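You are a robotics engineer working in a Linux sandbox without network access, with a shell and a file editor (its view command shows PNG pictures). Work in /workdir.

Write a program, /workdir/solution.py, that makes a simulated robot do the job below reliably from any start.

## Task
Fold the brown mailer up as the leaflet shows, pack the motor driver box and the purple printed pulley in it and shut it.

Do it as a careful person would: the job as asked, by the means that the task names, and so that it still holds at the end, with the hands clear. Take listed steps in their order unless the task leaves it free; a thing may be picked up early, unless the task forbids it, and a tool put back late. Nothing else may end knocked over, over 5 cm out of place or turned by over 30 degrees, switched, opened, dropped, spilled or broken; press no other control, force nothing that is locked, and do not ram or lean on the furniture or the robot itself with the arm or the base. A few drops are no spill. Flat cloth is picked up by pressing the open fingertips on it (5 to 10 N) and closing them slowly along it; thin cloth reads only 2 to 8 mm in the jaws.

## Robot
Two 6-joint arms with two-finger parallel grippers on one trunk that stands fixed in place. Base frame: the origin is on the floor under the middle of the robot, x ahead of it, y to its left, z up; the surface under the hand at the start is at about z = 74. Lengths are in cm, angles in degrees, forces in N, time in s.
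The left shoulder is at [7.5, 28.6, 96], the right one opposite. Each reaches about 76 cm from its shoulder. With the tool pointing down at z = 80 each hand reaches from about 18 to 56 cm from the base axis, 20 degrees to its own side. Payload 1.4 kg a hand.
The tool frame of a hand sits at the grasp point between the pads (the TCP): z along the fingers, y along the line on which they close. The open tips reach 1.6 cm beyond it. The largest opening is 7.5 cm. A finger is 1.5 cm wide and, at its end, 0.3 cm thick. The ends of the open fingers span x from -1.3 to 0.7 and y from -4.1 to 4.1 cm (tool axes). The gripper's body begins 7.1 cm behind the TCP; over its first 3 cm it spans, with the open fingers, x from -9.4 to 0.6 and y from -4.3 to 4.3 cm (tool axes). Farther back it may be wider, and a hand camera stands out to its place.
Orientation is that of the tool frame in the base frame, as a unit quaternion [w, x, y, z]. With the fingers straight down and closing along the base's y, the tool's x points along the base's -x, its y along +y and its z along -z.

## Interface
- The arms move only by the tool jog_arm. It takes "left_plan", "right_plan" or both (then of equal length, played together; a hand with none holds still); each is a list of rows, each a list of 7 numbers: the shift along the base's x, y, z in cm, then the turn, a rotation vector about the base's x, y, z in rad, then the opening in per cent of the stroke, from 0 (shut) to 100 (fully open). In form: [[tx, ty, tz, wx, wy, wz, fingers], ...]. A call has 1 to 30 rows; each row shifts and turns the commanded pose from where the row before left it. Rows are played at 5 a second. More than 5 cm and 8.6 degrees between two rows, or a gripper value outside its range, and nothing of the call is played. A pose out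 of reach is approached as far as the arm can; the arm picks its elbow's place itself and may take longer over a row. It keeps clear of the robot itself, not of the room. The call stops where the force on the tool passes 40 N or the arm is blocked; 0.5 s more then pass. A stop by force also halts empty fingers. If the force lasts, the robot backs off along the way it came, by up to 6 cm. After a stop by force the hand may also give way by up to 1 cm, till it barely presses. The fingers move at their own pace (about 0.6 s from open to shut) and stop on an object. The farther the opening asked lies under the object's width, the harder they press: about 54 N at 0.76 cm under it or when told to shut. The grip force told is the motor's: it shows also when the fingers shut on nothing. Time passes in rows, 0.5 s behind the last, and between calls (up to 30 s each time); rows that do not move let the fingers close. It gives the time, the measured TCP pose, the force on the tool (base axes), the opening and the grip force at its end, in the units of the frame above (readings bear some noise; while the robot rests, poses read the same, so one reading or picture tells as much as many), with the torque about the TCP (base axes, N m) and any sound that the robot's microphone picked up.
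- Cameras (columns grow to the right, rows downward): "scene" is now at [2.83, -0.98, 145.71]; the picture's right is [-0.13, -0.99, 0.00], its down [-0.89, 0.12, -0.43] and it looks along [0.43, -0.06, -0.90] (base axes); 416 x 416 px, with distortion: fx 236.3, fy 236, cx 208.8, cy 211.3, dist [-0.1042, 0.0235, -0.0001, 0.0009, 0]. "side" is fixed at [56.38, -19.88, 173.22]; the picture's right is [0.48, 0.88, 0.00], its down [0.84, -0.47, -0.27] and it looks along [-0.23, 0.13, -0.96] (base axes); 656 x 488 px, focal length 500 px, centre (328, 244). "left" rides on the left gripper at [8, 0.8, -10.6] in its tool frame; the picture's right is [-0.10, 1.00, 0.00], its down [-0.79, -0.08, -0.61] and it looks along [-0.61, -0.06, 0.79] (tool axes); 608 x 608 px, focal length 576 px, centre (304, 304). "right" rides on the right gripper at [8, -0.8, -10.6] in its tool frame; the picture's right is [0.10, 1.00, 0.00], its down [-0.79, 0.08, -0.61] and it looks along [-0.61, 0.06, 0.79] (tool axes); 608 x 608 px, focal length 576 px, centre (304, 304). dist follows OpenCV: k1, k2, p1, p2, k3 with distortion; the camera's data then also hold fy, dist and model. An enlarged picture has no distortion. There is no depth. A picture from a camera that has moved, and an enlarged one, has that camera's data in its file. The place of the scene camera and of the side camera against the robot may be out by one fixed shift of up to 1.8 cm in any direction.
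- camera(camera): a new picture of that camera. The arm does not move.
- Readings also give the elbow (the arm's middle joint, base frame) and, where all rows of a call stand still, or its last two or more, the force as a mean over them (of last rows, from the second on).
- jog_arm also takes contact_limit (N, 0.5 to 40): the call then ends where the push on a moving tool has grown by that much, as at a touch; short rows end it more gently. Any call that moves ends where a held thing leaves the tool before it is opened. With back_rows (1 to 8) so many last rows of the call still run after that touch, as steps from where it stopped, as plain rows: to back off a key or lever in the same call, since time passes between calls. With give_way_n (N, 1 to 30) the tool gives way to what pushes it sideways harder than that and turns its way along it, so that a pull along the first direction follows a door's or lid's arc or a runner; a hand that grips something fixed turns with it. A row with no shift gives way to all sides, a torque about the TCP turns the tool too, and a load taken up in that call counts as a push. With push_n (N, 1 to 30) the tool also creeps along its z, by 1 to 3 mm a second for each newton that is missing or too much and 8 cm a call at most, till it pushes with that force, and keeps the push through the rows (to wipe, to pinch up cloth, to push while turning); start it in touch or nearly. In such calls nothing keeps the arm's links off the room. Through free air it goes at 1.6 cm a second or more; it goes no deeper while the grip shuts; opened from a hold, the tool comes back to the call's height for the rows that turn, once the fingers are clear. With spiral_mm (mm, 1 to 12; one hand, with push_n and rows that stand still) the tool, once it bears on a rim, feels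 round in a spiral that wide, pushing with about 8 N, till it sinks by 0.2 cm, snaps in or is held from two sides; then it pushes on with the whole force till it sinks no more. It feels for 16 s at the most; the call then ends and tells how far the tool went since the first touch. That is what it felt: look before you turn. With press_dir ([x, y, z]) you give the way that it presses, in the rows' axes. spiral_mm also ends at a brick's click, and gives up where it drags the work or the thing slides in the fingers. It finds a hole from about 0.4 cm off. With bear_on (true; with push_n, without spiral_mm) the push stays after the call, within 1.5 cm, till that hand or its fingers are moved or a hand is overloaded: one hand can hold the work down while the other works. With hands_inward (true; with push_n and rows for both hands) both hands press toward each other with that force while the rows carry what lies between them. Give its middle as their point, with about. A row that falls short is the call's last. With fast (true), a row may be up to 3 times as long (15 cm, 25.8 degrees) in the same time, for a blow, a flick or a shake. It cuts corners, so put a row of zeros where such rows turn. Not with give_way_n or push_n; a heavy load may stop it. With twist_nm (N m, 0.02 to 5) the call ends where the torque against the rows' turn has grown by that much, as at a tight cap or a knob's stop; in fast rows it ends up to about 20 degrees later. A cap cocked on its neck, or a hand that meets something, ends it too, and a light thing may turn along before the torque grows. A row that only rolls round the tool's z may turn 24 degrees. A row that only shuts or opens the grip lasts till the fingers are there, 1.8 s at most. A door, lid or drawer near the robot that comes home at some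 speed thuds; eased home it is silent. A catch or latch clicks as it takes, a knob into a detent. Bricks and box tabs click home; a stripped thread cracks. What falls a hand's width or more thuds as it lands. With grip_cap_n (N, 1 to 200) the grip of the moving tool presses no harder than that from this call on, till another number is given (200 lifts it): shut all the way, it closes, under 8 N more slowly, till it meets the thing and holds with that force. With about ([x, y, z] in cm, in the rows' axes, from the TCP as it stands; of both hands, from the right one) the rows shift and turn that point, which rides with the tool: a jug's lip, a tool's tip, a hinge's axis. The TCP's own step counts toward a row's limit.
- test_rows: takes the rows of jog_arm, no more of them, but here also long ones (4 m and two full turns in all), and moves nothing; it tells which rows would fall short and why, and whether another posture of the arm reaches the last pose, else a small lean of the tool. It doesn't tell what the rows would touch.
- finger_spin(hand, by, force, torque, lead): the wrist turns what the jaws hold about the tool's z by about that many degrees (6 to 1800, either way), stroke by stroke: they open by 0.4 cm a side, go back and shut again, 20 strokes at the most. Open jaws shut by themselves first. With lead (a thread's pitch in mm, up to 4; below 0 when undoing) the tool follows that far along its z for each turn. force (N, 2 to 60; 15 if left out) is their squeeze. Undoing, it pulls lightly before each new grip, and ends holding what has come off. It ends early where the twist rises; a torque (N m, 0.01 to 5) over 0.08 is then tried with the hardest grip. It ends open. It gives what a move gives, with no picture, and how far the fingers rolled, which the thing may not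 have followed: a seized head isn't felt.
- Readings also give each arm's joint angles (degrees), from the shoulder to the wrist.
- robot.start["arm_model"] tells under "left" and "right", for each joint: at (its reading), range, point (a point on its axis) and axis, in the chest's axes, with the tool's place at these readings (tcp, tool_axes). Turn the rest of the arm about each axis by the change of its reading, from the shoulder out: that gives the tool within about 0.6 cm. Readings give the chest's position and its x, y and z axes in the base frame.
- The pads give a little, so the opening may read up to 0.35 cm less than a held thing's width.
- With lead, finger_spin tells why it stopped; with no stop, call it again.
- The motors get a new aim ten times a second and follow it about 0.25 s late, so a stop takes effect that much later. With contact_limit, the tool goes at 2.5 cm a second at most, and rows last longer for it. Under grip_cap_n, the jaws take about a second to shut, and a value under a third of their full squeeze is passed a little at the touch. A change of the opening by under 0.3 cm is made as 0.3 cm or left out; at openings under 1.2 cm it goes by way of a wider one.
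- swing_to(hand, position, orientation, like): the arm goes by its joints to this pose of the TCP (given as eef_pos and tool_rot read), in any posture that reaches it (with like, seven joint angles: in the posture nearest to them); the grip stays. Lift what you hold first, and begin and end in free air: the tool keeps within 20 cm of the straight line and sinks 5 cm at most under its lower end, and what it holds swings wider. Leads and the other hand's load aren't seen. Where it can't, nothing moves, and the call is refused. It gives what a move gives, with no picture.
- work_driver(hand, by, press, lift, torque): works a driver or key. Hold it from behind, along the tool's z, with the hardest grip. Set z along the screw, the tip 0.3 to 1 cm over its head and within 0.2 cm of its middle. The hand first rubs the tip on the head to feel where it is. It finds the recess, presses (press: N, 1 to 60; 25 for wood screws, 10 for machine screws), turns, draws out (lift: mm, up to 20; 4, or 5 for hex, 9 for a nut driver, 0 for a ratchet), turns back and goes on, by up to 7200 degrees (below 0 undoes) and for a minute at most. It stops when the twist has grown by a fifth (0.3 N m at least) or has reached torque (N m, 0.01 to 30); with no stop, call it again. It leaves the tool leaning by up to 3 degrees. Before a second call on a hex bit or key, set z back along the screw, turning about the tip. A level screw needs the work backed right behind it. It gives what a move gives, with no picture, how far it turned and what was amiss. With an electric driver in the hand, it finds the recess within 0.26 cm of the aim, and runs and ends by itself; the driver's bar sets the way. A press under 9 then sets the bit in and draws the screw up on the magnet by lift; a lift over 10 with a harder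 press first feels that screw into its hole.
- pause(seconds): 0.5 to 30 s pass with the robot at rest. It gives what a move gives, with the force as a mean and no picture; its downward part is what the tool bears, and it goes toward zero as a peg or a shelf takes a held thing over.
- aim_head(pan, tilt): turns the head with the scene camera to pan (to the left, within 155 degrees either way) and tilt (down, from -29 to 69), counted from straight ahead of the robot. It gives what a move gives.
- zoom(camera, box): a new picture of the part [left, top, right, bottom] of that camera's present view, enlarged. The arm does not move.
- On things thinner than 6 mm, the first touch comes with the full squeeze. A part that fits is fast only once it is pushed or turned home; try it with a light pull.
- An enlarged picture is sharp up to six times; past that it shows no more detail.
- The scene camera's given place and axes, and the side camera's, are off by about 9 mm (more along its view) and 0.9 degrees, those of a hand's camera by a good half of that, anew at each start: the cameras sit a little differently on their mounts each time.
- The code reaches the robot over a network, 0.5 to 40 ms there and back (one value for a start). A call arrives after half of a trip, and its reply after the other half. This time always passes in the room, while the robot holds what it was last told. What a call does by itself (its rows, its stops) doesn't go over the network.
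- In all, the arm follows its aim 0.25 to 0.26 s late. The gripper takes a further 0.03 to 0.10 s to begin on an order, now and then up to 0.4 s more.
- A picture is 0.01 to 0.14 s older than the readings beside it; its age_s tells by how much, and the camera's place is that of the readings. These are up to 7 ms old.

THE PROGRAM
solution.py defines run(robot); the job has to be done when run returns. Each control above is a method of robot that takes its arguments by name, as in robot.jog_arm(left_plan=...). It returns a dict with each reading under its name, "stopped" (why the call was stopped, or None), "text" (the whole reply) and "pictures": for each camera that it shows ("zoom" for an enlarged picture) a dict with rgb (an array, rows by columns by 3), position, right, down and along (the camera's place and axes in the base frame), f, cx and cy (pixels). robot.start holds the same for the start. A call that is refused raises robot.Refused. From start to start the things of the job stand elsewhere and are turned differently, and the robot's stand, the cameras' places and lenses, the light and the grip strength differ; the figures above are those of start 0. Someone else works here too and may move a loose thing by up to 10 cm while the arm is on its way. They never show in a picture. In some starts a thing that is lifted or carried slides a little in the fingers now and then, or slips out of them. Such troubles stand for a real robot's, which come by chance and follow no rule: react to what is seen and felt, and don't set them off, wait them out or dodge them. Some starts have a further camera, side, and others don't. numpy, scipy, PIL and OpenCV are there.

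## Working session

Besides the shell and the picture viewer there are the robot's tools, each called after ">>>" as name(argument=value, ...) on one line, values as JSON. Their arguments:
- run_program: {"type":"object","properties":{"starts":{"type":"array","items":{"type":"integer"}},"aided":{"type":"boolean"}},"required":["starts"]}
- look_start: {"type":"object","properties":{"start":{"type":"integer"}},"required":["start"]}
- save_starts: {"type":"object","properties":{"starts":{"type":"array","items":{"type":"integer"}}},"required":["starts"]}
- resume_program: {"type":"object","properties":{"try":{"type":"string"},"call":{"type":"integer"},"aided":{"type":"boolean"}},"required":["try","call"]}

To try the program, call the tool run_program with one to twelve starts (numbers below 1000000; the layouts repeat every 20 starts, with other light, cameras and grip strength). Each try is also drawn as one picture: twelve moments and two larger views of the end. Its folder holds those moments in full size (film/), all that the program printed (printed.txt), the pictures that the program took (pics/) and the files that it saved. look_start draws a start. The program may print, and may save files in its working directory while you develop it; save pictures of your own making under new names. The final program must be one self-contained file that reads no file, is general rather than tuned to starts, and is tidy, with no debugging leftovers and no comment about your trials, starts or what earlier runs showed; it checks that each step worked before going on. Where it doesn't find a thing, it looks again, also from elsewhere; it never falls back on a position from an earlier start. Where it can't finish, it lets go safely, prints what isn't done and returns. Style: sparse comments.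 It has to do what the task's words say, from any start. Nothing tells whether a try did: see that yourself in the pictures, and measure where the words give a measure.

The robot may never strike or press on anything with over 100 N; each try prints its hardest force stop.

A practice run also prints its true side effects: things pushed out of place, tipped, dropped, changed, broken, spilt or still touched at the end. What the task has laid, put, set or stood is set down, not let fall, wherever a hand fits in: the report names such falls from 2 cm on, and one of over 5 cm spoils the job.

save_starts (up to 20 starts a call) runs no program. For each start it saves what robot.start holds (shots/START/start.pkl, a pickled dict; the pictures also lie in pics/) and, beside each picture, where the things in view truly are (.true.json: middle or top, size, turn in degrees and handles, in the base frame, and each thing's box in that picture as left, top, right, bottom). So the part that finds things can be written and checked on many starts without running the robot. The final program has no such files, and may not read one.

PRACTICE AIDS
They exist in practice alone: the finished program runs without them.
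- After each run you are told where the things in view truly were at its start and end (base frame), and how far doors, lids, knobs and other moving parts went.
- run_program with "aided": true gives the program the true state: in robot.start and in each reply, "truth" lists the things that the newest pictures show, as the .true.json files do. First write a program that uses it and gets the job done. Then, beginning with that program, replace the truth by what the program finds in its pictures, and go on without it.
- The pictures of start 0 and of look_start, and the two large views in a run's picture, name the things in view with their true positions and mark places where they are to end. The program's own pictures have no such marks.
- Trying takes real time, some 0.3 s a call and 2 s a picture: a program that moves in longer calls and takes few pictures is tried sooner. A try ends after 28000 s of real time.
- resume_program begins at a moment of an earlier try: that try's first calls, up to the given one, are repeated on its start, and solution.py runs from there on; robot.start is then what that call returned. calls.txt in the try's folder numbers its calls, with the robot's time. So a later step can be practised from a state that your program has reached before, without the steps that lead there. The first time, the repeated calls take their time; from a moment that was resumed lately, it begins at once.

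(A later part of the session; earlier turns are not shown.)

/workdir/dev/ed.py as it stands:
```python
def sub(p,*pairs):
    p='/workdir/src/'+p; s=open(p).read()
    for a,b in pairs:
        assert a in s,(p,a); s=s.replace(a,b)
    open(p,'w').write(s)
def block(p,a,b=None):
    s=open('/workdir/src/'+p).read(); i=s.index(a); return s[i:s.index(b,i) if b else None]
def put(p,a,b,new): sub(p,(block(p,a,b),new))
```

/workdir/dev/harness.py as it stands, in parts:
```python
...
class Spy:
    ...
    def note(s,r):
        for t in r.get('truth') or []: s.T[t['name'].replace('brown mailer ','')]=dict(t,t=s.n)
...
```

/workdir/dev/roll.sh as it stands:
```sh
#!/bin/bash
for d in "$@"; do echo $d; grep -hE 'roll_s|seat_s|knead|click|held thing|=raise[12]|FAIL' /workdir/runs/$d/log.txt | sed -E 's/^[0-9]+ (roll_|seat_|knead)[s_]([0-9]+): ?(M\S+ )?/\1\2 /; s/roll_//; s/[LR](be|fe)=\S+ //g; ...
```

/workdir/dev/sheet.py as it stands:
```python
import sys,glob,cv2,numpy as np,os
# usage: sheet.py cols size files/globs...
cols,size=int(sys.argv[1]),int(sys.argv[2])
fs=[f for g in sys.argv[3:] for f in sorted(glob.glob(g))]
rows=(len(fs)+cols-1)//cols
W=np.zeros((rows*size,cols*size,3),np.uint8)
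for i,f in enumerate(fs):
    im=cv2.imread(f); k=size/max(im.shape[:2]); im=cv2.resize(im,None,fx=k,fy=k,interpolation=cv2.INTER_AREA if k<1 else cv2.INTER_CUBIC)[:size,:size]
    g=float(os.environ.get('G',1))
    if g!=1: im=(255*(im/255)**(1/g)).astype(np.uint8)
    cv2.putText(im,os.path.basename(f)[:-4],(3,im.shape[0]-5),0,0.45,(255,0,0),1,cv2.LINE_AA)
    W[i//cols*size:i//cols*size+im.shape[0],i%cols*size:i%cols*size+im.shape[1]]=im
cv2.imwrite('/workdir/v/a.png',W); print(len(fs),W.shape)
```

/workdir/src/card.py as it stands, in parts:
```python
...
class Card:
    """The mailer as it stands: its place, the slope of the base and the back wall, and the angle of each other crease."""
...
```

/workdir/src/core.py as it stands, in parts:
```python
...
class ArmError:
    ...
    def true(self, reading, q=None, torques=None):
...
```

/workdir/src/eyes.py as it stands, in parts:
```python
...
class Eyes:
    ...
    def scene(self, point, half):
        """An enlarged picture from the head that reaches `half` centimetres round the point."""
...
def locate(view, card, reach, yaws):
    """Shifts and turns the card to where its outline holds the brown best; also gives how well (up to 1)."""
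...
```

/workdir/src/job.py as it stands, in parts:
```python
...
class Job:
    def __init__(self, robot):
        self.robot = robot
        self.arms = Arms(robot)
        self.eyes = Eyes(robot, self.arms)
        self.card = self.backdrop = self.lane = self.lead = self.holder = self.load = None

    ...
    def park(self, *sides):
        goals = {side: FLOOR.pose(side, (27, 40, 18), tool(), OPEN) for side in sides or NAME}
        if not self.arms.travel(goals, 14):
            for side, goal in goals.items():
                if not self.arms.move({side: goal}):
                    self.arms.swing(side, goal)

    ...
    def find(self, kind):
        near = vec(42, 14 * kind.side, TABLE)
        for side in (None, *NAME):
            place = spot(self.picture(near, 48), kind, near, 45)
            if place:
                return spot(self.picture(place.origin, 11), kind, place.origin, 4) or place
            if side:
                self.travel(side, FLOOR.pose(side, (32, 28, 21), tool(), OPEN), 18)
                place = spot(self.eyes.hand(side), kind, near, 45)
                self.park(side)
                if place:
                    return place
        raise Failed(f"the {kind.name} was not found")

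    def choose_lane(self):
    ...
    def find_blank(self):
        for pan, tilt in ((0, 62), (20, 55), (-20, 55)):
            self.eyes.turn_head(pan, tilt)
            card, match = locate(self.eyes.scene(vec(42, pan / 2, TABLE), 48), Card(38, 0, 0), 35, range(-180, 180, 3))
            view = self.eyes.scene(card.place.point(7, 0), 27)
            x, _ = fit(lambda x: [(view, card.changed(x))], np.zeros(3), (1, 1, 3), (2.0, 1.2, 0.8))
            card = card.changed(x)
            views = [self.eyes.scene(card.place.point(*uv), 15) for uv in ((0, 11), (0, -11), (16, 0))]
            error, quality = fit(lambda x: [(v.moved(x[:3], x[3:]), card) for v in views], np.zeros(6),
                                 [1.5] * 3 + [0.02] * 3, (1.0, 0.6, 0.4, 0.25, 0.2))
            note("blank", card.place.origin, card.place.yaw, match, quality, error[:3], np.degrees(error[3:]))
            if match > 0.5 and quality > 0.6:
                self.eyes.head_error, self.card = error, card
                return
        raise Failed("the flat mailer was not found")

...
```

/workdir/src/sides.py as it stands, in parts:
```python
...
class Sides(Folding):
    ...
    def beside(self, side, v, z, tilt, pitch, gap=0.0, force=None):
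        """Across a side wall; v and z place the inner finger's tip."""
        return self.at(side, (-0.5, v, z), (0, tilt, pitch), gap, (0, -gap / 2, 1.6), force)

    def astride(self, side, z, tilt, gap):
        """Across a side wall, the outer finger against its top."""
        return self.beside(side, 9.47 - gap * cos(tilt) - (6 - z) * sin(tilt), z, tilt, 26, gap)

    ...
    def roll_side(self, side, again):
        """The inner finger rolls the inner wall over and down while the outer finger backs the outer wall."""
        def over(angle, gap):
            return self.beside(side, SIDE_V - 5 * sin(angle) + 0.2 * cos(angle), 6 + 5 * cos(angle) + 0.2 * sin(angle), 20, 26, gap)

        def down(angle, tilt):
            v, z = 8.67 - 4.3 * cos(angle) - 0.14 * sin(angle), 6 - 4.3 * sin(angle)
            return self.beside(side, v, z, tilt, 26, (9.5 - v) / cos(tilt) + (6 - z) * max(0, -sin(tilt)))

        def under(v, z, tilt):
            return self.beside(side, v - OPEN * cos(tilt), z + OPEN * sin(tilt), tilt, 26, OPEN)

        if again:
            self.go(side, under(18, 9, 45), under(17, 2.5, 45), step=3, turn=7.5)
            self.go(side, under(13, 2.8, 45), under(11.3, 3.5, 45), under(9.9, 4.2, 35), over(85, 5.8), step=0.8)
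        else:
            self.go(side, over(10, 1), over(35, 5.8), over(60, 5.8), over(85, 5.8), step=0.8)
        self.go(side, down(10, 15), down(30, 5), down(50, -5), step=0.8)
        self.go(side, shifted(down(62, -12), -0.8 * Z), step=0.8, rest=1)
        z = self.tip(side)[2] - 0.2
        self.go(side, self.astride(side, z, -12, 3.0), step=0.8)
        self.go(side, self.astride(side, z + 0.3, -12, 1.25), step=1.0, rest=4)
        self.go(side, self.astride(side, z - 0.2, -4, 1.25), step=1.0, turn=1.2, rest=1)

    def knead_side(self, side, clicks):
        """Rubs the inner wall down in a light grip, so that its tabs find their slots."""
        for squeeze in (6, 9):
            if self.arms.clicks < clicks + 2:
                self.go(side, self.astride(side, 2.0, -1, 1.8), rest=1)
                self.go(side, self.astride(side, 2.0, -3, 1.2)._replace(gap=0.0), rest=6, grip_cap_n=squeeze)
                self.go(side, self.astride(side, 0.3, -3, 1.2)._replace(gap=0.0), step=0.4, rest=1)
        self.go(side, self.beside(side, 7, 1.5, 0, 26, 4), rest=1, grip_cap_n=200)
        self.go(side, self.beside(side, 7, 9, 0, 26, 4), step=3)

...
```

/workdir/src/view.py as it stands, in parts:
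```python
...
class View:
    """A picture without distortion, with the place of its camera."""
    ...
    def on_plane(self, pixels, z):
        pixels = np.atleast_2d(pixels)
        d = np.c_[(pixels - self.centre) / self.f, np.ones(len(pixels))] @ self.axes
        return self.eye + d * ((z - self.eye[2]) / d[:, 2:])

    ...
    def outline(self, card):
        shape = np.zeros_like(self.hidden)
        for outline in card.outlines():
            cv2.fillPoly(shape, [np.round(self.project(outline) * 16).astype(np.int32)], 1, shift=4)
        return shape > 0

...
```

```bash
cd /workdir && sed -n 75,130p src/eyes.py; sed -n 1,100p src/view.py; cd dev; python3 sheet.py 2 420 ../runs/090_start58/pics/003_scene.png ../runs/090_start58/pics/004_zoom.png
```

```text
    def residuals(x):
        arms = model(x)
        return np.concatenate([s.weight @ s.misfit(*arms[s.side]) for s in sightings] + [x])

    arms = model(least_squares(residuals, np.zeros(4 + 2 * len(spread)), loss="soft_l1", f_scale=2.0, max_nfev=12).x)
    return arms, vec(*(np.linalg.norm(s.misfit(*arms[s.side])[:3]) for s in sightings))


class Eyes:
    def __init__(self, robot, arms):
        self.robot, self.arms = robot, arms
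        self.head, self.head_error, self.mounts = None, np.zeros(6), {}

    def turn_head(self, pan, tilt):
        self.arms.now = self.robot.aim_head(pan=pan, tilt=tilt)
        self.head, self.head_error = self.robot.camera(camera="scene")["pictures"]["scene"], np.zeros(6)

    def scene(self, point, half):
        """An enlarged picture from the head that reaches `half` centimetres round the point."""
        head = self.head
        shift, turn = self.head_error[:3], cv2.Rodrigues(self.head_error[3:])[0]
        d = np.array([head["right"], head["down"], head["along"]]) @ turn.T @ (point - head["position"] - shift)
        lens = np.array([[head["f"], 0, head["cx"]], [0, head.get("fy", head["f"]), head["cy"]], [0, 0, 1]], float)
        pixel = cv2.projectPoints(d[None], np.zeros(3), np.zeros(3), lens, vec(*head.get("dist", [0] * 5)))[0].ravel()
        size = min(head["rgb"].shape[:2])
        radius = min(half * head["f"] / d[2], size / 2 - 1)
        x, y = np.clip(pixel, radius, size - radius)
        box = [int(round(b)) for b in (x - radius, y - radius, x + radius, y + radius)]
        return View(self.robot.zoom(camera="scene", box=box)["pictures"]["zoom"]).moved(shift, self.head_error[3:])

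    def hand(self, side):
        view = View(self.robot.camera(camera=NAME[side])["pictures"][NAME[side]])
        if side in self.mounts:
            pose, (eye, axes) = self.arms.read(side), self.mounts[side]
            view.eye, view.axes = pose.p + pose.R @ eye, axes @ pose.R.T
        return view


def locate(view, card, reach, yaws):
    """Shifts and turns the card to where its outline holds the brown best; also gives how well (up to 1)."""
    cell, half = 0.6, 62
    n = half + int(reach / cell)
    brown = view.overhead(view.likely, card.place.origin, n, cell)
    best = (-np.inf,)
    for yaw in yaws:
        shape = np.zeros((2 * half + 1,) * 2, np.uint8)
        for outline in card.changed((0, 0, yaw)).outlines():
            cells = (view.on_plane(view.project(outline), TABLE) - card.place.origin)[:, 1::-1] / cell + half
            cv2.fillPoly(shape, [np.round(cells * 16).astype(np.int32)], 1, shift=4)
        border = cv2.dilate(shape, np.ones((7, 7))) - shape
        score = cv2.matchTemplate(brown, (shape / shape.sum() - 0.5 * border / border.sum()).astype(np.float32), cv2.TM_CCORR)
        i, j = np.unravel_index(score.argmax(), score.shape)
        best = max(best, (score[i, j], (i + half - n) * cell, (j + half - n) * cell, yaw))
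    return card.changed(best[1:]), best[0]
from card import *


class View:
    """A picture without distortion, with the place of its camera."""

    def __init__(self, picture):
        self.f, self.centre = picture["f"], vec(picture["cx"], picture["cy"]) - 0.5
        self.eye = vec(*picture["position"])
        u, _, vt = np.linalg.svd(np.array([picture["right"], picture["down"], picture["along"]], float))
        self.axes = u @ vt
        self.rgb = cv2.GaussianBlur(np.asarray(picture["rgb"], np.float32), (0, 0), 0.9)
        self.shade()

    def shade(self):
        self.hidden = np.zeros(self.rgb.shape[:2], np.uint8)
        r, g, b = np.moveaxis(self.rgb, -1, 0)
        brown = np.clip(((r - b) / (r + 20) - 0.1) / 0.18, 0, 1)
        self.brown = brown * np.clip((0.11 - np.abs((g - b - 0.6 * (r - b)) / (r + 20) + 0.025)) / 0.04, 0, 1)
        self.light, self.likely = np.log(r + g + 30), self.brown

    def moved(self, shift, turn):
        other = copy.copy(self)
        other.eye, other.axes = self.eye + shift, self.axes @ Rotation.from_rotvec(turn).as_matrix().T
        return other

    def project(self, points):
        d = (np.atleast_2d(points) - self.eye) @ self.axes.T
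        return self.centre + self.f * d[:, :2] / np.maximum(d[:, 2:], 0.1)

    def on_plane(self, pixels, z):
        pixels = np.atleast_2d(pixels)
        d = np.c_[(pixels - self.centre) / self.f, np.ones(len(pixels))] @ self.axes
        return self.eye + d * ((z - self.eye[2]) / d[:, 2:])

    def scale(self, points):
        """Pixels to the centimetre at these points."""
        return self.f / np.maximum((np.atleast_2d(points) - self.eye) @ self.axes[2], 1.0)

    def overhead(self, image, middle, n, cell):
        """An image of this view as it lies on the level plane through `middle`: rows along x, columns along y."""
        grid = np.mgrid[-n:n + 1, -n:n + 1, :1].reshape(3, -1).T * cell + middle
        pixels = self.project(grid).reshape(2 * n + 1, -1, 2)
        return (sample(image, pixels) * self.holds(pixels)).astype(np.float32)

    def outline(self, card):
        shape = np.zeros_like(self.hidden)
        for outline in card.outlines():
            cv2.fillPoly(shape, [np.round(self.project(outline) * 16).astype(np.int32)], 1, shift=4)
        return shape > 0

    def discount(self, hands, backdrop):
        """Marks what tells nothing of the card: what the arms and the robot's beam cover, and what is brown without it."""
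        for side, pose in hands.items():
            for centres, radius in arm_shapes(side, pose):
                if ((centres - self.eye) @ self.axes[2]).min() > 5:
                    ring = np.array([(cos(a), sin(a)) for a in range(0, 360, 30)]) * (radius + 0.5)
                    points = self.project(centres)[:, None] + self.scale(centres)[:, None, None] * ring
                    cv2.fillConvexPoly(self.hidden, cv2.convexHull(points.reshape(-1, 2).astype(np.int32)), 1)
        pixels = np.moveaxis(np.indices(self.hidden.shape)[::-1], 0, -1)
        self.hidden[self.on_plane(pixels.reshape(-1, 2), 96)[:, 0].reshape(self.hidden.shape) < 14.4] = 1
        on_table = self.on_plane(pixels.reshape(-1, 2), TABLE)
        behind = sample(backdrop.likely, backdrop.project(on_table).reshape(pixels.shape)) if backdrop else 0
        self.likely = np.where(self.hidden, 0.5, self.brown * (1 - behind / 2))

    def without(self, card):
        """Leaves the card out of what is brown, so that the view can serve as a backdrop."""
        self.likely = cv2.dilate(self.brown * (1 - cv2.dilate(self.outline(card).astype(np.uint8), np.ones((7, 7)))), np.ones((3, 3)))
        return self

    def holds(self, pixels, margin=2):
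        within = ((pixels > margin) & (pixels < vec(*self.rgb.shape[1::-1]) - 1 - margin)).all(-1)
        column, row = np.moveaxis(pixels * within[..., None], -1, 0).astype(int)
        return within & (self.hidden[row, column] == 0)


def sample(image, pixels):
    pixels = pixels.astype(np.float32)
    return cv2.remap(image, pixels[..., 0], pixels[..., 1], cv2.INTER_LINEAR, borderMode=cv2.BORDER_REPLICATE)


class Edges:
    """The edges of the card that a view should show."""

    def __init__(self, view, card):
        normals = card.R[:, :, 2]
        face = np.sign(np.einsum("ij,ij->i", normals, view.eye - card.t))
        local = np.c_[RIM_AT, face[RIM_PANEL] * THICK / 2]
        P = card.points(RIM_PANEL, local)
        out = np.einsum("nij,nj->ni", card.R[RIM_PANEL][:, :, :2], RIM_OUT)
        along = np.cross(normals[RIM_PANEL], out)
        pixel = view.project(P)
        way = (view.project(P + 0.1 * along) - pixel)[:, ::-1] * (1, -1)
        way /= np.linalg.norm(way, axis=1, keepdims=True) + 1e-9
        spread = np.einsum("ni,ni->n", view.project(P + 0.1 * out) - pixel, way) / (0.1 * view.scale(P))
        way *= np.sign(spread)[:, None]
        bent = np.einsum("ni,ni->n", normals[RIM_PANEL], normals[RIM_BEYOND]) < cos(35)
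        keep = np.flatnonzero(view.holds(pixel) & ((RIM_BEYOND < 0) | bent) & (np.abs(spread) > 0.08))
        gap = 0.4 / np.linalg.norm(P[keep] - view.eye, axis=1)
        front = card.hits(view.eye, P[keep] - 0.15 * out[keep])
2 (420, 840, 3)
```

View /workdir/v/a.png

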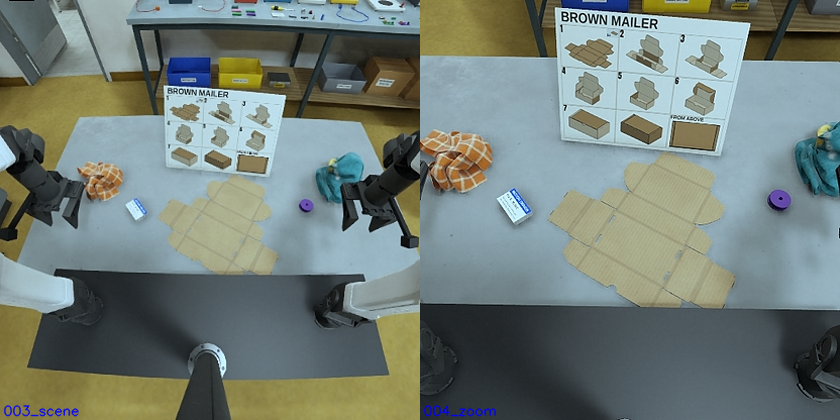

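>>> save_starts(starts=[58,100,101,102,103,104,105,106,107,108,109,110,111,112,113,114,115,116,117,118])

```text
shots/58: start.pkl, pics/000_scene.true.json, pics/000_right.true.json, pics/000_left.true.json, pics/000_side.true.json
shots/100: start.pkl, pics/000_scene.true.json, pics/000_right.true.json, pics/000_left.true.json, pics/000_side.true.json
shots/101: start.pkl, pics/000_scene.true.json, pics/000_right.true.json, pics/000_left.true.json, pics/000_side.true.json
shots/102: start.pkl, pics/000_scene.true.json, pics/000_right.true.json, pics/000_left.true.json, pics/000_side.true.json
shots/103: start.pkl, pics/000_scene.true.json, pics/000_right.true.json, pics/000_left.true.json, pics/000_side.true.json
shots/104: start.pkl, pics/000_scene.true.json, pics/000_right.true.json, pics/000_left.true.json, pics/000_side.true.json
shots/105: start.pkl, pics/000_scene.true.json, pics/000_right.true.json, pics/000_left.true.json, pics/000_side.true.json
shots/106: start.pkl, pics/000_scene.true.json, pics/000_right.true.json, pics/000_left.true.json, pics/000_side.true.json
shots/107: start.pkl, pics/000_scene.true.json, pics/000_right.true.json, pics/000_left.true.json, pics/000_side.true.json
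shots/108: start.pkl, pics/000_scene.true.json, pics/000_right.true.json, pics/000_left.true.json, pics/000_side.true.json
shots/109: start.pkl, pics/000_scene.true.json, pics/000_right.true.json, pics/000_left.true.json, pics/000_side.true.json
shots/110: start.pkl, pics/000_scene.true.json, pics/000_right.true.json, pics/000_left.true.json, pics/000_side.true.json
shots/111: start.pkl, pics/000_scene.true.json, pics/000_right.true.json, pics/000_left.true.json, pics/000_side.true.json
shots/112: start.pkl, pics/000_scene.true.json, pics/000_right.true.json, pics/000_left.true.json, pics/000_side.true.json
shots/113: start.pkl, pics/000_scene.true.json, pics/000_right.true.json, pics/000_left.true.json, pics/000_side.true.json
shots/114: start.pkl, pics/000_scene.true.json, pics/000_right.true.json, pics/000_left.true.json, pics/000_side.true.json
shots/115: start.pkl, pics/000_scene.true.json, pics/000_right.true.json, pics/000_left.true.json, pics/000_side.true.json
shots/116: start.pkl, pics/000_scene.true.json, pics/000_right.true.json, pics/000_left.true.json, pics/000_side.true.json
shots/117: start.pkl, pics/000_scene.true.json, pics/000_right.true.json, pics/000_left.true.json, pics/000_side.true.json
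shots/118: start.pkl, pics/000_scene.true.json, pics/000_right.true.json, pics/000_left.true.json, pics/000_side.true.json
```

>>> save_starts(starts=[119,120,121,122,123,124,125,126,127,128,129,130,131,132,133,134,135,136,137,138])

```text
shots/119: start.pkl, pics/000_scene.true.json, pics/000_right.true.json, pics/000_left.true.json, pics/000_side.true.json
shots/120: start.pkl, pics/000_scene.true.json, pics/000_right.true.json, pics/000_left.true.json, pics/000_side.true.json
shots/121: start.pkl, pics/000_scene.true.json, pics/000_right.true.json, pics/000_left.true.json, pics/000_side.true.json
shots/122: start.pkl, pics/000_scene.true.json, pics/000_right.true.json, pics/000_left.true.json, pics/000_side.true.json
shots/123: start.pkl, pics/000_scene.true.json, pics/000_right.true.json, pics/000_left.true.json, pics/000_side.true.json
shots/124: start.pkl, pics/000_scene.true.json, pics/000_right.true.json, pics/000_left.true.json, pics/000_side.true.json
shots/125: start.pkl, pics/000_scene.true.json, pics/000_right.true.json, pics/000_left.true.json, pics/000_side.true.json
shots/126: start.pkl, pics/000_scene.true.json, pics/000_right.true.json, pics/000_left.true.json, pics/000_side.true.json
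shots/127: start.pkl, pics/000_scene.true.json, pics/000_right.true.json, pics/000_left.true.json, pics/000_side.true.json
shots/128: start.pkl, pics/000_scene.true.json, pics/000_right.true.json, pics/000_left.true.json, pics/000_side.true.json
shots/129: start.pkl, pics/000_scene.true.json, pics/000_right.true.json, pics/000_left.true.json, pics/000_side.true.json
shots/130: start.pkl, pics/000_scene.true.json, pics/000_right.true.json, pics/000_left.true.json, pics/000_side.true.json
shots/131: start.pkl, pics/000_scene.true.json, pics/000_right.true.json, pics/000_left.true.json, pics/000_side.true.json
shots/132: start.pkl, pics/000_scene.true.json, pics/000_right.true.json, pics/000_left.true.json, pics/000_side.true.json
shots/133: start.pkl, pics/000_scene.true.json, pics/000_right.true.json, pics/000_left.true.json, pics/000_side.true.json
shots/134: start.pkl, pics/000_scene.true.json, pics/000_right.true.json, pics/000_left.true.json, pics/000_side.true.json
shots/135: start.pkl, pics/000_scene.true.json, pics/000_right.true.json, pics/000_left.true.json, pics/000_side.true.json
shots/136: start.pkl, pics/000_scene.true.json, pics/000_right.true.json, pics/000_left.true.json, pics/000_side.true.json
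shots/137: start.pkl, pics/000_scene.true.json, pics/000_right.true.json, pics/000_left.true.json, pics/000_side.true.json
shots/138: start.pkl, pics/000_scene.true.json, pics/000_right.true.json, pics/000_left.true.json, pics/000_side.true.json
```

```bash
cd /workdir && ls shots | tr '\n' ' '; ls shots/58/pics; sed -n 100,190p src/view.py
```

```text
0 1 10 100 101 102 103 104 105 106 107 108 109 11 110 111 112 113 114 115 116 117 118 119 12 120 121 122 123 124 125 126 127 128 129 13 130 131 132 133 134 135 136 137 138 14 15 16 17 18 19 2 3 4 5 58 6 7 8 9 000_left.json
000_left.png
000_left.true.json
000_right.json
000_right.png
000_right.true.json
000_scene.json
000_scene.png
000_scene.true.json
000_side.json
000_side.png
000_side.true.json
        front = card.hits(view.eye, P[keep] - 0.15 * out[keep])
        front[np.arange(len(keep)), RIM_PANEL[keep]] = np.inf
        keep = keep[front.min(1) > 1 - gap]
        beside = P[keep] + 0.1 * (way[keep] @ view.axes[:2])
        behind = card.hits(view.eye, beside)
        behind[np.arange(len(keep)), RIM_PANEL[keep]] = np.inf
        self.free = np.isinf(behind.min(1))
        self.panel, self.local, self.pixel, self.way = RIM_PANEL[keep], local[keep], pixel[keep], way[keep]
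        self.scale, self.view = view.scale(P[keep]), view

    def strengths(self, offsets):
        """How much the picture looks like each edge at these offsets (cm) across it."""
        at = self.pixel[:, None] + self.way[:, None] * (self.scale[:, None] * offsets)[..., None]
        step = 1.6 * self.way[:, None]
        inner, outer = sample(self.view.brown, at - step), sample(self.view.brown, at + step)
        shade = sample(self.view.light, at - step) - sample(self.view.light, at + step)
        outline = np.maximum(inner - outer, inner * np.clip(shade, 0, 0.6) / 0.6)
        overlap = inner * np.clip(np.abs(shade), 0, 0.25) / 0.25
        return np.where(self.free[:, None], outline, 0.7 * overlap) * self.view.holds(at)

    def find(self, reach):
        """Moves each edge to where the picture shows it, within reach (cm); gives how clearly it shows."""
        offsets = np.linspace(-reach, reach, 2 * int(min(reach * self.scale.max(), 40)) + 3)
        strength = self.strengths(offsets)
        rating = cv2.GaussianBlur((strength * np.exp(-0.5 * (offsets / reach) ** 2)).astype(np.float32), (5, 1), 1.0)
        best = rating.argmax(1)
        self.found = self.pixel + self.way * (self.scale * offsets[best])[:, None]
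        self.weight = np.clip((strength[np.arange(len(best)), best] - 0.15) / 0.35, 0, 1)
        return self.weight

    def misfit(self, view, card):
        d = view.project(card.points(self.panel, self.local)) - self.found
        return self.weight * np.einsum("ni,ni->n", d, self.way) / self.scale


def fit(model, start, spread, reaches, guess=None, trust=0.0):
    """Fits the numbers that `model` turns into (view, card) pairs; `spread` tells how far each may be off `start`."""
    spread = vec(*spread)
    x, unit = np.zeros(len(start)) if guess is None else (guess - start) / spread, np.eye(len(start))
    for reach in reaches:
        edges = [Edges(view, card) for view, card in model(start + x * spread)]
        for e in edges:
            e.find(reach)

        def misfit(x):
            return np.concatenate([e.misfit(*pair) for e, pair in zip(edges, model(start + x * spread))])

        off, step, prior = misfit(x), np.zeros(len(x)), (0.12 * reach) ** 2 + trust
        slope = np.array([(misfit(x + 0.01 * d) - off) / 0.01 for d in unit])
        for _ in range(5):
            weighted = slope / (1 + ((off + step @ slope) / (0.25 * reach)) ** 2)
            step = -np.linalg.solve(weighted @ slope.T + prior * unit, weighted @ off + prior * x)
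        x = x + step
    shown = np.concatenate([Edges(view, card).find(0.15) for view, card in model(start + x * spread)] + [[0]])
    return start + x * spread, shown.mean()


def cover(view, card):
    """Square centimetres within the card's outline that look like it, less those that don't."""
    return (2 * view.likely[view.outline(card)] - 1).sum() / view.scale(card.place.origin)[0] ** 2


def follow(view, card, spreads, slide=1.0):
    """Fits the card's place, and the creases in `spreads`, to a view; also gives how clearly its edges show there."""
    spread = vec(slide, slide, 3 * slide, *spreads.values())

    def model(x):
        return card.changed(x[:3], {name: card.angles[name] + by for name, by in zip(spreads, x[3:])})

    x = np.zeros(len(spread))
    for size in (0.7, 0.7, 0.35):
        for way in np.diag(spread):
            tries = x + np.outer(vec(0, -1, 1, -2, 2) * size, way)
            x = max(tries, key=lambda t: cover(view, model(t)) - 2 * np.sum((t / spread) ** 2))
    x, quality = fit(lambda x: [(view, model(x))], np.zeros(len(x)), spread, (1.0, 0.7, 0.5, 0.35, 0.25), x, 0.1)
    return model(x), quality


def gauge(view, card, crease):
    """The angle at which a crease best explains the view; where little shows, the one it has."""
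    def rating(by):
        bent = card.changed(angles={crease: card.angles[crease] + by})
        return cover(view, bent) + 1.5 * (Edges(view, bent).find(0.2) - 0.6).sum() - 2 * min((by / 8) ** 2, 2)

    lowest = -36 if "ear" in crease[0] else -4
    return card.angles[crease] + max((by for by in range(-132, 100, 4) if lowest <= card.angles[crease] + by < 110), key=rating)
```

```bash
cd /workdir/dev && cat > col.py <<'E'
import sys,glob,pickle,json,os; sys.path[:0]=['/workdir/src']
from eyes import *
np.set_printoptions(precision=2,suppress=True,linewidth=200)
def undist(p):
    if p.get('dist') is None: return p
    K=np.array([[p['f'],0,p['cx']],[0,p.get('fy',p['f']),p['cy']],[0,0,1]],float)
    return {**p,'rgb':cv2.undistort(np.ascontiguousarray(p['rgb']),K,np.array(p['dist'],float))}
def load(n):
    S=pickle.load(open(f'/workdir/shots/{n}/start.pkl','rb')); T=json.load(open(f'/workdir/shots/{n}/pics/000_scene.true.json')); T=T if isinstance(T,list) else T['things']
    T={t['name']:t for t in T}; t=T['brown mailer']
    return S,T,Card(t['centre'][0],t['centre'][1],t['yaw']+90)
STARTS=sorted(int(os.path.basename(d)) for d in glob.glob('/workdir/shots/*'))
if __name__=='__main__':
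    R=[]
    for n in STARTS:
        S,T,c=load(n)
        for cam in('scene','left','right'):
            v=View(undist(S['pictures'][cam])); o=v.outline(c).astype(np.uint8); k=np.ones((9,9) if cam=='scene' else (81,81))
            br=v.rgb.sum(2)>200
            i=(cv2.erode(o,k)>0)&br; px=np.moveaxis(np.indices(o.shape)[::-1],0,-1); P=v.on_plane(px.reshape(-1,2),74).reshape(*o.shape,3)
            t=(cv2.dilate(o,k)==0)&br&(P[...,0]>22)&(P[...,0]<55)&(abs(P[...,1])<45)
            if i.sum()<300 or t.sum()<300: continue
            a,b=np.median(v.rgb[i],0),np.median(v.rgb[t],0); w=a/b*b.mean()
            f=lambda q:((q[0]-q[2])/(q[0]+20),(q[1]-q[2]-.6*(q[0]-q[2]))/(q[0]+20)+.025)
            R.append((n,cam!='scene',*b,*a,*f(b),*f(a),*f(w),v.brown[i].mean(),v.brown[t].mean()))
    R=np.array(R); print('n hand table rgb, card rgb, table s h, card s h, balanced s h, brown in/out')
    for h in(0,1):
        Q=R[R[:,1]==h]; print(len(Q))
        for p in(0,5,50,95,100): print(p,np.percentile(Q[:,2:],p,axis=0))
        print(Q[np.argsort(Q[:,-2])[:4]])
E
python3 col.py
```

```text
n hand table rgb, card rgb, table s h, card s h, balanced s h, brown in/out
60
0 [129.07 129.34 122.31 149.02 124.02  84.47  -0.22  -0.01   0.14  -0.01   0.28   0.01   0.04   0.  ]
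5 [133.34 138.51 135.71 161.47 136.34 100.14  -0.05   0.01   0.27   0.     0.3    0.01   0.88   0.  ]
50 [159.78 161.03 156.38 194.21 164.02 120.67   0.02   0.03   0.34   0.02   0.33   0.02   0.99   0.02]
95 [195.1  192.97 185.18 217.17 187.85 143.34   0.09   0.05   0.39   0.04   0.35   0.03   1.     0.2 ]
100 [198.55 196.65 188.17 236.1  197.11 151.08   0.14   0.09   0.43   0.1    0.35   0.04   1.     0.26]
[[ 58.     0.   130.53 153.1  163.05 170.16 174.2  142.91  -0.22   0.09   0.14   0.1    0.3    0.03   0.04   0.02]
 [133.     0.   161.62 174.34 185.15 190.77 173.54 140.38  -0.13   0.04   0.24   0.04   0.33   0.01   0.76   0.01]
 [125.     0.   173.69 178.68 184.85 210.16 187.69 151.08  -0.06   0.03   0.26   0.03   0.3    0.02   0.86   0.  ]
 [130.     0.   171.72 159.78 145.26 199.54 156.69 105.62   0.14   0.02   0.43   0.     0.34   0.02   0.88   0.2 ]]
60
0 [113.34 110.35 102.91 131.66 104.24  74.23  -0.09   0.01   0.27  -0.01   0.28   0.     0.94   0.  ]
5 [128.37 128.49 125.36 156.82 132.29  92.42  -0.06   0.01   0.29   0.     0.3    0.01   0.97   0.  ]
50 [149.72 150.47 147.88 183.62 154.96 114.38   0.02   0.03   0.34   0.02   0.33   0.02   1.     0.  ]
95 [187.55 188.13 188.24 224.97 195.02 145.15   0.09   0.05   0.39   0.04   0.36   0.03   1.     0.03]
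100 [226.27 228.28 221.65 238.03 205.9  151.62   0.1    0.06   0.41   0.05   0.37   0.04   1.     0.06]
[[131.     1.   160.68 170.48 176.69 191.04 171.62 133.95  -0.09   0.04   0.27   0.04   0.33   0.02   0.94   0.  ]
 [  1.     1.   122.92 130.19 133.83 164.16 146.22 114.82  -0.08   0.05   0.27   0.03   0.32   0.01   0.95   0.  ]
 [ 12.     1.   133.51 139.39 147.68 154.98 132.48 103.24  -0.09   0.03   0.3    0.01   0.35   0.01   0.96   0.  ]
 [117.     1.   168.88 162.48 151.39 199.45 163.05 116.04   0.09   0.03   0.38   0.01   0.32   0.02   0.97   0.02]]
```

```bash
cd /workdir/dev && python3 - <<'E'
from ed import *
sub('view.py',('def __init__(self, picture):','def __init__(self, picture, gains=1.0):'),
('''        self.shade()

    def shade(self):
        self.hidden = np.zeros(self.rgb.shape[:2], np.uint8)
''','''        self.hidden = np.zeros(self.rgb.shape[:2], np.uint8)
        self.tint(gains)

    def tint(self, gains):
        self.rgb = self.rgb * gains
'''),
('''    def moved(self, shift, turn):''','''    def table_colours(self):
        """Samples from the middle of the table."""
        rows, columns = np.indices(self.hidden.shape)[:, ::8, ::8].reshape(2, -1)
        x, y, _ = self.on_plane(np.c_[columns, rows], TABLE).T
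        return self.rgb[rows, columns][(abs(x - 36) < 16) & (abs(y) < 32)]

    def moved(self, shift, turn):'''))
sub('eyes.py',('''np.zeros(6), {}

''','''np.zeros(6), {}
        self.gains = dict.fromkeys(("scene", *NAME), 1.0)

    def balance(self, camera, views):
        """Takes a camera's colour cast out of these views and later ones: the table is grey, and the card redder."""
        colours = np.concatenate([view.table_colours() for view in views])
        colours = colours[colours.sum(1) > 0.6 * np.percentile(colours.sum(1), 80)] + 1
        redness = colours[:, 0] / colours[:, 2]
        grey = np.median(colours[redness < 1.15 * np.percentile(redness, 12)], 0)
        self.gains[camera] = self.gains[camera] * grey.mean() / grey
        for view in views:
            view.tint(grey.mean() / grey)

'''),
('''box=box)["pictures"]["zoom"]).moved''','''box=box)["pictures"]["zoom"], self.gains["scene"]).moved'''),
('''["pictures"][NAME[side]])''','''["pictures"][NAME[side]], self.gains[side])'''))
sub('job.py',('''            card, match = locate(self.eyes.scene(vec(42, pan / 2, TABLE), 48), Card(38, 0, 0), 35, range(-180, 180, 3))
''','''            view = self.eyes.scene(vec(42, pan / 2, TABLE), 48)
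            self.eyes.balance("scene", [view])
            card, match = locate(view, Card(38, 0, 0), 35, range(-180, 180, 3))
'''),
('''        self.park(side)
        reading, view = shots[0]
''','''        self.park(side)
        self.eyes.balance(side, [view for _, view in shots])
        note("gains", self.eyes.gains["scene"], self.eyes.gains[side])
        reading, view = shots[0]
'''))
E
grep -n "shade()" *.py | head; cat > /tmp/b.py <<'E'
import sys; sys.path[:0]=['/workdir/dev']
from col import *
def pic(f):
    j=json.load(open(f[:-4]+'.json')); j['rgb']=cv2.imread(f)[:,:,::-1]; return j
R=[]
for n in STARTS:
    S,T,c=load(n); v=View(undist(S['pictures']['scene'])); e=Eyes(None,None); e.balance('scene',[v]); o=v.outline(c).astype(np.uint8); k=np.ones((9,9))
    i=(cv2.erode(o,k)>0)&(v.rgb.sum(2)>200); a=np.median(v.rgb[i],0); t=(cv2.dilate(o,np.ones((21,21)))>0)&(cv2.dilate(o,k)==0)&(v.rgb.sum(2)>200)
    R.append((*e.gains['scene'],(a[0]-a[2])/(a[0]+20),v.brown[i].mean(),v.brown[t].mean()))
for p in(0,5,50,95,100): print(p,np.percentile(R,p,axis=0))
for d in sorted(glob.glob('/workdir/runs/090*'))[:-1]:
  for cam in('left','right'):
    V=[View(pic(f)) for f in sorted(glob.glob(f'{d}/pics/0[0-4]?_{cam}.png'))[1:]]; e=Eyes(None,None); C=np.concatenate([v.table_colours() for v in V]); e.balance(1,V)
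    C=C[C.sum(1)>250]*e.gains[1]; s=(C[:,0]-C[:,2])/(C[:,0]+20); print(d[-2:],cam[0],len(V),e.gains[1],np.percentile(s,[5,15,25,35,50,75,95]))
E
python3 /tmp/b.py; W=3300 ./roll.sh 090_start42 | grep . | tail -1
```

```text
lk.py:8:    v.rgb=rgb.astype(np.float32); v.shade()
0 [0.93 0.97 0.91 0.28 0.81 0.  ]
5 [0.95 0.98 0.97 0.29 0.89 0.  ]
50 [0.99 0.99 1.02 0.33 0.99 0.05]
95 [1.03 1.   1.06 0.34 1.   0.17]
100 [1.14 1.02 1.09 0.35 1.   0.34]
40 l 10 [1.02 0.99 0.99] [-0.01  0.01  0.31  0.32  0.33  0.33  0.35]
40 r 7 [1.11 0.98 0.93] [-0.01  0.01  0.32  0.33  0.34  0.35  0.37]
41 l 11 [0.95 0.99 1.07] [-0.01  0.02  0.29  0.3   0.31  0.33  0.36]
41 r 6 [0.96 0.99 1.06] [-0.01  0.02  0.29  0.3   0.32  0.35  0.36]
42 l 9 [0.98 0.99 1.03] [-0.02  0.    0.32  0.33  0.34  0.35  0.38]
42 r 8 [0.94 0.99 1.08] [-0.01  0.01  0.33  0.34  0.35  0.38  0.39]
44 l 11 [1.   0.99 1.01] [-0.02  0.    0.29  0.32  0.33  0.34  0.36]
44 r 6 [0.98 0.99 1.04] [-0.01  0.02  0.31  0.32  0.33  0.34  0.36]
45 l 11 [0.94 1.   1.07] [-0.01  0.01  0.27  0.29  0.3   0.32  0.35]
45 r 6 [1.01 0.98 1.  ] [-0.01  0.02  0.25  0.29  0.31  0.34  0.36]
52 l 10 [1.01 0.99 1.  ] [-0.01  0.    0.03  0.33  0.34  0.35  0.39]
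52 r 7 [1.   0.99 1.01] [-0.02 -0.    0.01  0.32  0.34  0.37  0.53]
57 l 9 [0.99 0.98 1.02] [-0.    0.02  0.3   0.32  0.33  0.34  0.37]
57 r 8 [1.01 0.99 1.  ] [-0.01  0.12  0.31  0.33  0.34  0.37  0.39]
== back=89 front=89;128 i13 o90 t69 (6.9,6.1 w5.8);129 i32 t100 (7.3,3.8 w4.0);130 i53 (7.9,2.6 w3.8);132 i73 t89 (8.3,2.7 w3.0);133 i111 t69 (8.9,3.1 w1.3);SNAP;134 i108 (8.8,2.8 w1.3);knead140 (8.7,1.9 w1.8);knead141 i112 (8.8,2.1 w0.9);knead142 (8.9,2.0 w0.9);knead140 i100 t71 (8.5,2.0 w1.8);knead141 i111 t69 (8.8,2.2 w0.9);knead142 (8.8,2.0 w1.0);knead143 i90 o88 (8.6,1.5 w4.0);knead144 i63 o52 t54 (9.0,8.7 w4.0);seat_151 (8.6,9.1 w3.1);seat_152 (8.5,6.7 w3.1);seat_154 (8.7,6.1 w3.1);seat_154 (8.8,6.0 w3.1);seat_154 i65 (9.0,5.8 w3.0);seat_157 i63 (8.6,8.7 w3.1);125 (14.0,5.3 w7.5);126 o78 (7.4,5.4 w5.8);129 i78 o87 t67 (7.7,3.3 w4.0);130 i86 t73 (8.0,2.2 w3.9);132 i93 o89 t76 (8.6,2.3 w2.9);133 i118 t61 (8.9,2.7 w1.4);SNAP;134 i109 t69 i102 t78 (8.8,2.3 w1.3);knead140 i100 t71 (8.5,2.0 w1.8);knead141 i111 t69 (8.9,2.0 w0.9);knead142 (8.9,1.9 w0.9);knead140 i101 (8.6,2.0 w1.8);knead141 i111 (8.7,2.0 w0.9);knead142 (8.8,2.0 w0.9);knead143 i93 (8.8,1.4 w4.0);knead144 i66 o52 t52 (9.0,8.5 w4.0);seat_151 (8.7,9.1 w3.1);seat_152 (8.6,6.6 w3.1);seat_154 (8.9,6.0 w3.1);seat_154 (9.0,5.9 w3.1);seat_154 (9.1,5.7 w3.1);seat_157 (9.0,8.6 w3.1);125 (14.3,5.4 w7.5);126 o76 (7.6,5.3 w5.8);129 i82 o87 t66 (7.8,3.2 w3.8);130 i89 t71 (8.2,2.2 w3.8);132 i101 o89 (8.8,2.2 w3.0);133 i117 t63 (8.9,2.4 w1.4);SNAP;134 i106 t73 (8.9,2.2 w1.4);knead140 (9.0,1.6 w1.8);knead141 (8.9,1.8 w1.0);knead142 (8.9,1.7 w1.0);knead140 (8.9,1.6 w1.8);knead141 (8.8,1.8 w0.9);knead142 t75 (8.8,1.7 w0.9);knead143 (9.1,1.2 w4.0);knead144 (9.1,8.6 w4.0);seat_151 (8.6,9.0 w3.1);seat_152 (8.6,6.5 w3.1);<click,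 click>;seat_154 i98 t81 (8.6,6.2 w3.1);seat_157 (8.8,8.7 w3.1);SNAP;
```

```bash
cd /workdir/dev && sed -i 's/v.rgb=rgb.astype(np.float32); v.shade()/v.rgb=rgb.astype(np.float32); v.hidden=np.zeros(rgb.shape[:2],np.uint8); v.tint(1)/' lk.py && python3 - <<'E'
from ed import *
sub('eyes.py',('1.15 * np.percentile(redness, 12)','1.2 * np.percentile(redness, 5)'))
E
python3 /tmp/b.py | head -5; W=900 ./roll.sh 090_start42 | sed -n 2p; awk '/CK lock1/{f=1} f' ../runs/090_start42/log.txt | grep -E "Rtop|Rinner|click" | sed -E 's/ \| .*//' | cut -c1-140 | head -12;  W=2000 ./roll.sh 090_start57 | sed -n 3p
```

```text
0 [0.92 0.97 0.92 0.28 0.81 0.  ]
5 [0.95 0.98 0.97 0.3  0.89 0.  ]
50 [0.99 0.99 1.02 0.33 0.99 0.05]
95 [1.03 1.   1.06 0.34 1.   0.17]
100 [1.14 1.02 1.09 0.35 1.   0.34]
== back=80 front=89;128 i13 o90 t71 (-7.3,6.0 w5.8);129 i36 t100 (-7.5,3.5 w4.0);130 i55 (-7.9,2.3 w3.9);SNAP;132 i74 t88 (-8.3,2.4 w3.0);133 i110 t70 (-9.1,2.6 w1.4);SNAP;134 i100 t79 (-8.9,2.3 w1.3);knead140 (-8.8,1.8 w1.8);knead141 (-8.9,1.9 w1.0);<click, click>;knead142 (-8.9,1.7 w1.0);knead143 (-9.3,1.1 w4.0);knead144 (-9.1,8.6 w4.0)
202 change180:
207 steady12: M38.1,-3.5,2
208 steady12:
210 =change_hands: M38.1,-3.5,2 back=88 front=88 Lbe=-18? Rbe=90 Rfe=90 Rinner=100 Rwing=2 Router=90 Rtop=80 
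228 =ears2: M38.1,-3.6,2 back=89 front=89 Lbe=79? Lfe=84? Rbe=90 Rfe=90 Rinner=100 Rwing=2 Router=90 Rtop=80 
230 steady12: M38.2,-3.9,2 z1.8 t11
232 steady12: M38.3,-3.8,2 Linner=3 Louter=7 Ltop=3
237 =raise2: M38.4,-3.8,2 back=89? front=89 Lbe=79? Lfe=89 Linner=6 Louter=80 Ltop=7 Rbe=90 Rfe=90 Rinner=100 Rwing=2 Router=90 Rtop=80 
267 roll_s134: M38.8,-4.1,0 Linner=109 Ltop=69 Rinner=102 Rtop=78
   !! 302 ['heard: click, click']
305 =lock2: M38.8,-4.2,0 back=89? front=89 Lbe=90 Lfe=90 Linner=98 Louter=90 Ltop=81 Rbe=90 Rfe=90 Rinner=103 Rwing=2? Router=90 Rtop=77 
307 steady12: M38.7,-3.9,0
== back=89 front=89;128 i12 o90 t73 (7.2,5.8 w5.8);129 i31 t100 (7.3,3.9 w4.0);130 i45 (7.7,3.4 w3.7);132 i55 (8.2,3.6 w3.0);133 i105 t69 (8.5,4.0 w1.4);SNAP;134 i107 (8.6,3.8 w1.2);knead140 i96 t74 (8.4,2.7 w1.6);knead141 (8.4,2.7 w1.6);knead142 (8.4,2.3 w1.7);knead140 (8.3,2.5 w1.6);knead141 i110 t70 (8.7,2.5 w0.9);knead142 (8.7,2.4 w0.9);knead143 i89 t73 (8.7,1.3 w4.0);knead144 i63 o52 t54 (8.9,8.4 w4.0);125 (14.2,5.3 w7.5);126 o76 (7.6,5.3 w5.8);129 i77 o88 t70 (7.7,3.1 w3.9);130 i84 t74 (8.1,2.2 w3.9);132 i90 t76 (8.4,2.2 w3.0);133 i112 o90 t68 (8.9,2.4 w1.4);SNAP;134 i109 (8.7,2.3 w1.2);knead140 (8.7,1.6 w1.8);knead141 i111 (8.8,1.7 w0.9);knead142 i107 t73 (8.8,1.5 w1.0);knead140 (8.8,1.6 w1.8);knead141 (8.8,1.9 w0.9);knead142 (8.9,1.7 w0.9);knead143 i104 t75 (9.1,1.2 w4.0);knead144 (9.3,8.4 w4.0);seat_151 (8.6,9.1 w3.1);seat_152 (8.5,6.5 w3.1);<click, click>;seat_154 i99 t80 (8.6,6.0 w3.1);seat_157 (8.7,8.6 w3.1);
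```

```bash
cd /workdir/dev && cp ../src/sides.py /tmp/sides_old.py && python3 - <<'E'
from ed import *
sub('sides.py',('''        self.go(side, self.astride(side, z + 0.3, -12, 1.25), step=1.0, rest=4)
        self.go(side, self.astride(side, z - 0.2, -4, 1.25), step=1.0, turn=1.2, rest=1)
''','''        self.go(side, self.astride(side, max(z + 0.3, 3), -12, 1.9), step=1.0, rest=4)
'''))
put('sides.py','    def knead_side','        self.go(side, self.beside(side, 7, 1.5','''    def knead_side(self, side, clicks):
        """The fingers slide down the wall like a wedge, so that its tabs creep over their slots and drop in."""
        for z, tilt in ((2.8, -12), (2.3, -12), (1.8, -12), (1.4, -13), (1.0, -16)):
            if self.arms.clicks < clicks + 2:
                self.go(side, self.astride(side, z, tilt, 1.9), step=0.12, turn=0.5)
''')
E
echo lock2 > until; grep -h "CK raise2" ../runs/088_start{21,7}/log.txt
```

```text
CK raise2 call 245 clock 357 real 23
CK raise2 call 233 clock 335 real 24
```

>>> resume_program(try="090_start42", call=237, aided=true)

```text
start 42: the program ran to its end; ended at 451 s after 69 calls; force stops 0; side effects: post box right side is still touched; post box right inner is still touched; picture: runs/093_start42/film.png
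truly, at the start (base frame, cm): brown mailer middle [35.9, -9.9, 74.1], turned -90.0 degrees; motor driver box middle [43.6, 28.6, 74.9], turned 94.0 degrees; brown mailer inside top [36.3, -9.9, 74.3], turned -90.0 degrees; purple printed pulley middle [47.7, -35.5, 74.8], turned 162.0 degrees; brown mailer right wall top middle [35.9, -25.5, 74.1], turned to 0.0 degrees (shut 90.0, open 0.0); brown mailer right inner wall middle [35.9, -28.7, 74.1], turned to 0.0 degrees (shut 90.0, open 0.0); brown mailer right outer wall middle [35.9, -22.2, 74.1], turned to -0.0 degrees (shut 90.0, open 0.0); brown mailer right back ear middle [44.1, -21.3, 74.1], turned to 0.0 degrees (shut 90.0, open 0.0); brown mailer right front ear middle [27.7, -21.2, 74.1], turned to -0.0 degrees (shut 90.0, open 0.0); brown mailer left front ear middle [27.8, 1.5, 74.1], turned to -0.0 degrees (shut 90.0, open 0.0); brown mailer left inner wall middle [36.0, 8.9, 74.1], turned to 0.0 degrees (shut 90.0, open 0.0); brown mailer left wall top middle [36.0, 5.7, 74.1], turned to 0.0 degrees (shut 90.0, open 0.0); brown mailer right lid wing middle [52.5, -20.3, 74.1], turned to 0.0 degrees (shut 90.0, open 0.0); brown mailer left outer wall middle [36.0, 2.4, 74.1], turned to -0.0 degrees (shut 90.0, open 0.0); brown mailer back wall middle [44.3, -9.9, 74.1], turned to -0.0 degrees (shut 90.0, open 0.0); brown mailer front wall middle [27.6, -9.9, 74.1], turned to 0.0 degrees (shut 90.0, open 0.0)
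truly, at the end (base frame, cm): brown mailer middle [38.6, -4.0, 74.1], turned -89.0 degrees; motor driver box middle [43.6, 28.6, 74.9], turned 94.0 degrees; brown mailer inside top [39.0, -4.0, 74.3], turned -89.0 degrees; purple printed pulley middle [47.7, -35.5, 74.8], turned 162.0 degrees; brown mailer right front ear middle [35.7, -13.0, 77.0], turned to 89.7 degrees (shut 90.0, open 0.0); brown mailer right inner wall middle [38.7, -12.6, 77.3], turned to 100.4 degrees (shut 90.0, open 0.0); brown mailer right outer wall middle [38.7, -13.3, 77.1], turned to 90.2 degrees (shut 90.0, open 0.0); brown mailer right wall top middle [38.7, -12.9, 80.1], turned to 79.9 degrees (shut 90.0, open 0.0); brown mailer left wall top middle [38.4, 5.0, 80.1], turned to 80.3 degrees (shut 90.0, open 0.0); brown mailer right back ear middle [41.8, -12.9, 77.0], turned to 89.7 degrees (shut 90.0, open 0.0); brown mailer left inner wall middle [38.4, 4.7, 77.3], turned to 98.9 degrees (shut 90.0, open 0.0); brown mailer left outer wall middle [38.4, 5.4, 77.1], turned to 89.6 degrees (shut 90.0, open 0.0); brown mailer left front ear middle [35.3, 5.0, 77.0], turned to 89.5 degrees (shut 90.0, open 0.0); brown mailer left lid wing middle [44.1, 6.5, 85.3], turned to 0.1 degrees (shut 90.0, open 0.0); brown mailer left back ear middle [41.5, 5.1, 77.0], turned to 89.5 degrees (shut 90.0, open 0.0); brown mailer front wall middle [33.1, -4.1, 77.1], turned to 89.1 degrees (shut 90.0, open 0.0)
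truly, parts that move: brown mailer right wall top turns from 90 (shut) to 0 (open) degrees: 0 at the start, 0 to 99.5 on the way, 79.9 at the end; brown mailer right inner wall turns from 90 (shut) to 0 (open) degrees: 0 at the start, 0 to 109.9 on the way, 100.4 at the end; brown mailer right outer wall turns from 90 (shut) to 0 (open) degrees: -0 at the start, -0.5 to 90.4 on the way, 90.2 at the end; brown mailer right back ear turns from 90 (shut) to 0 (open) degrees: 0 at the start, -52.2 to 150 on the way, 89.7 at the end; brown mailer right front ear turns from 90 (shut) to 0 (open) degrees: -0 at the start, -0 to 164.5 on the way, 89.7 at the end; brown mailer left front ear turns from 90 (shut) to 0 (open) degrees: -0 at the start, -0 to 164 on the way, 89.5 at the end; brown mailer left inner wall turns from 90 (shut) to 0 (open) degrees: 0 at the start, 0 to 109.8 on the way, 98.9 at the end; brown mailer left wall top turns from 90 (shut) to 0 (open) degrees: 0 at the start, -0.2 to 99.5 on the way, 80.3 at the end
```

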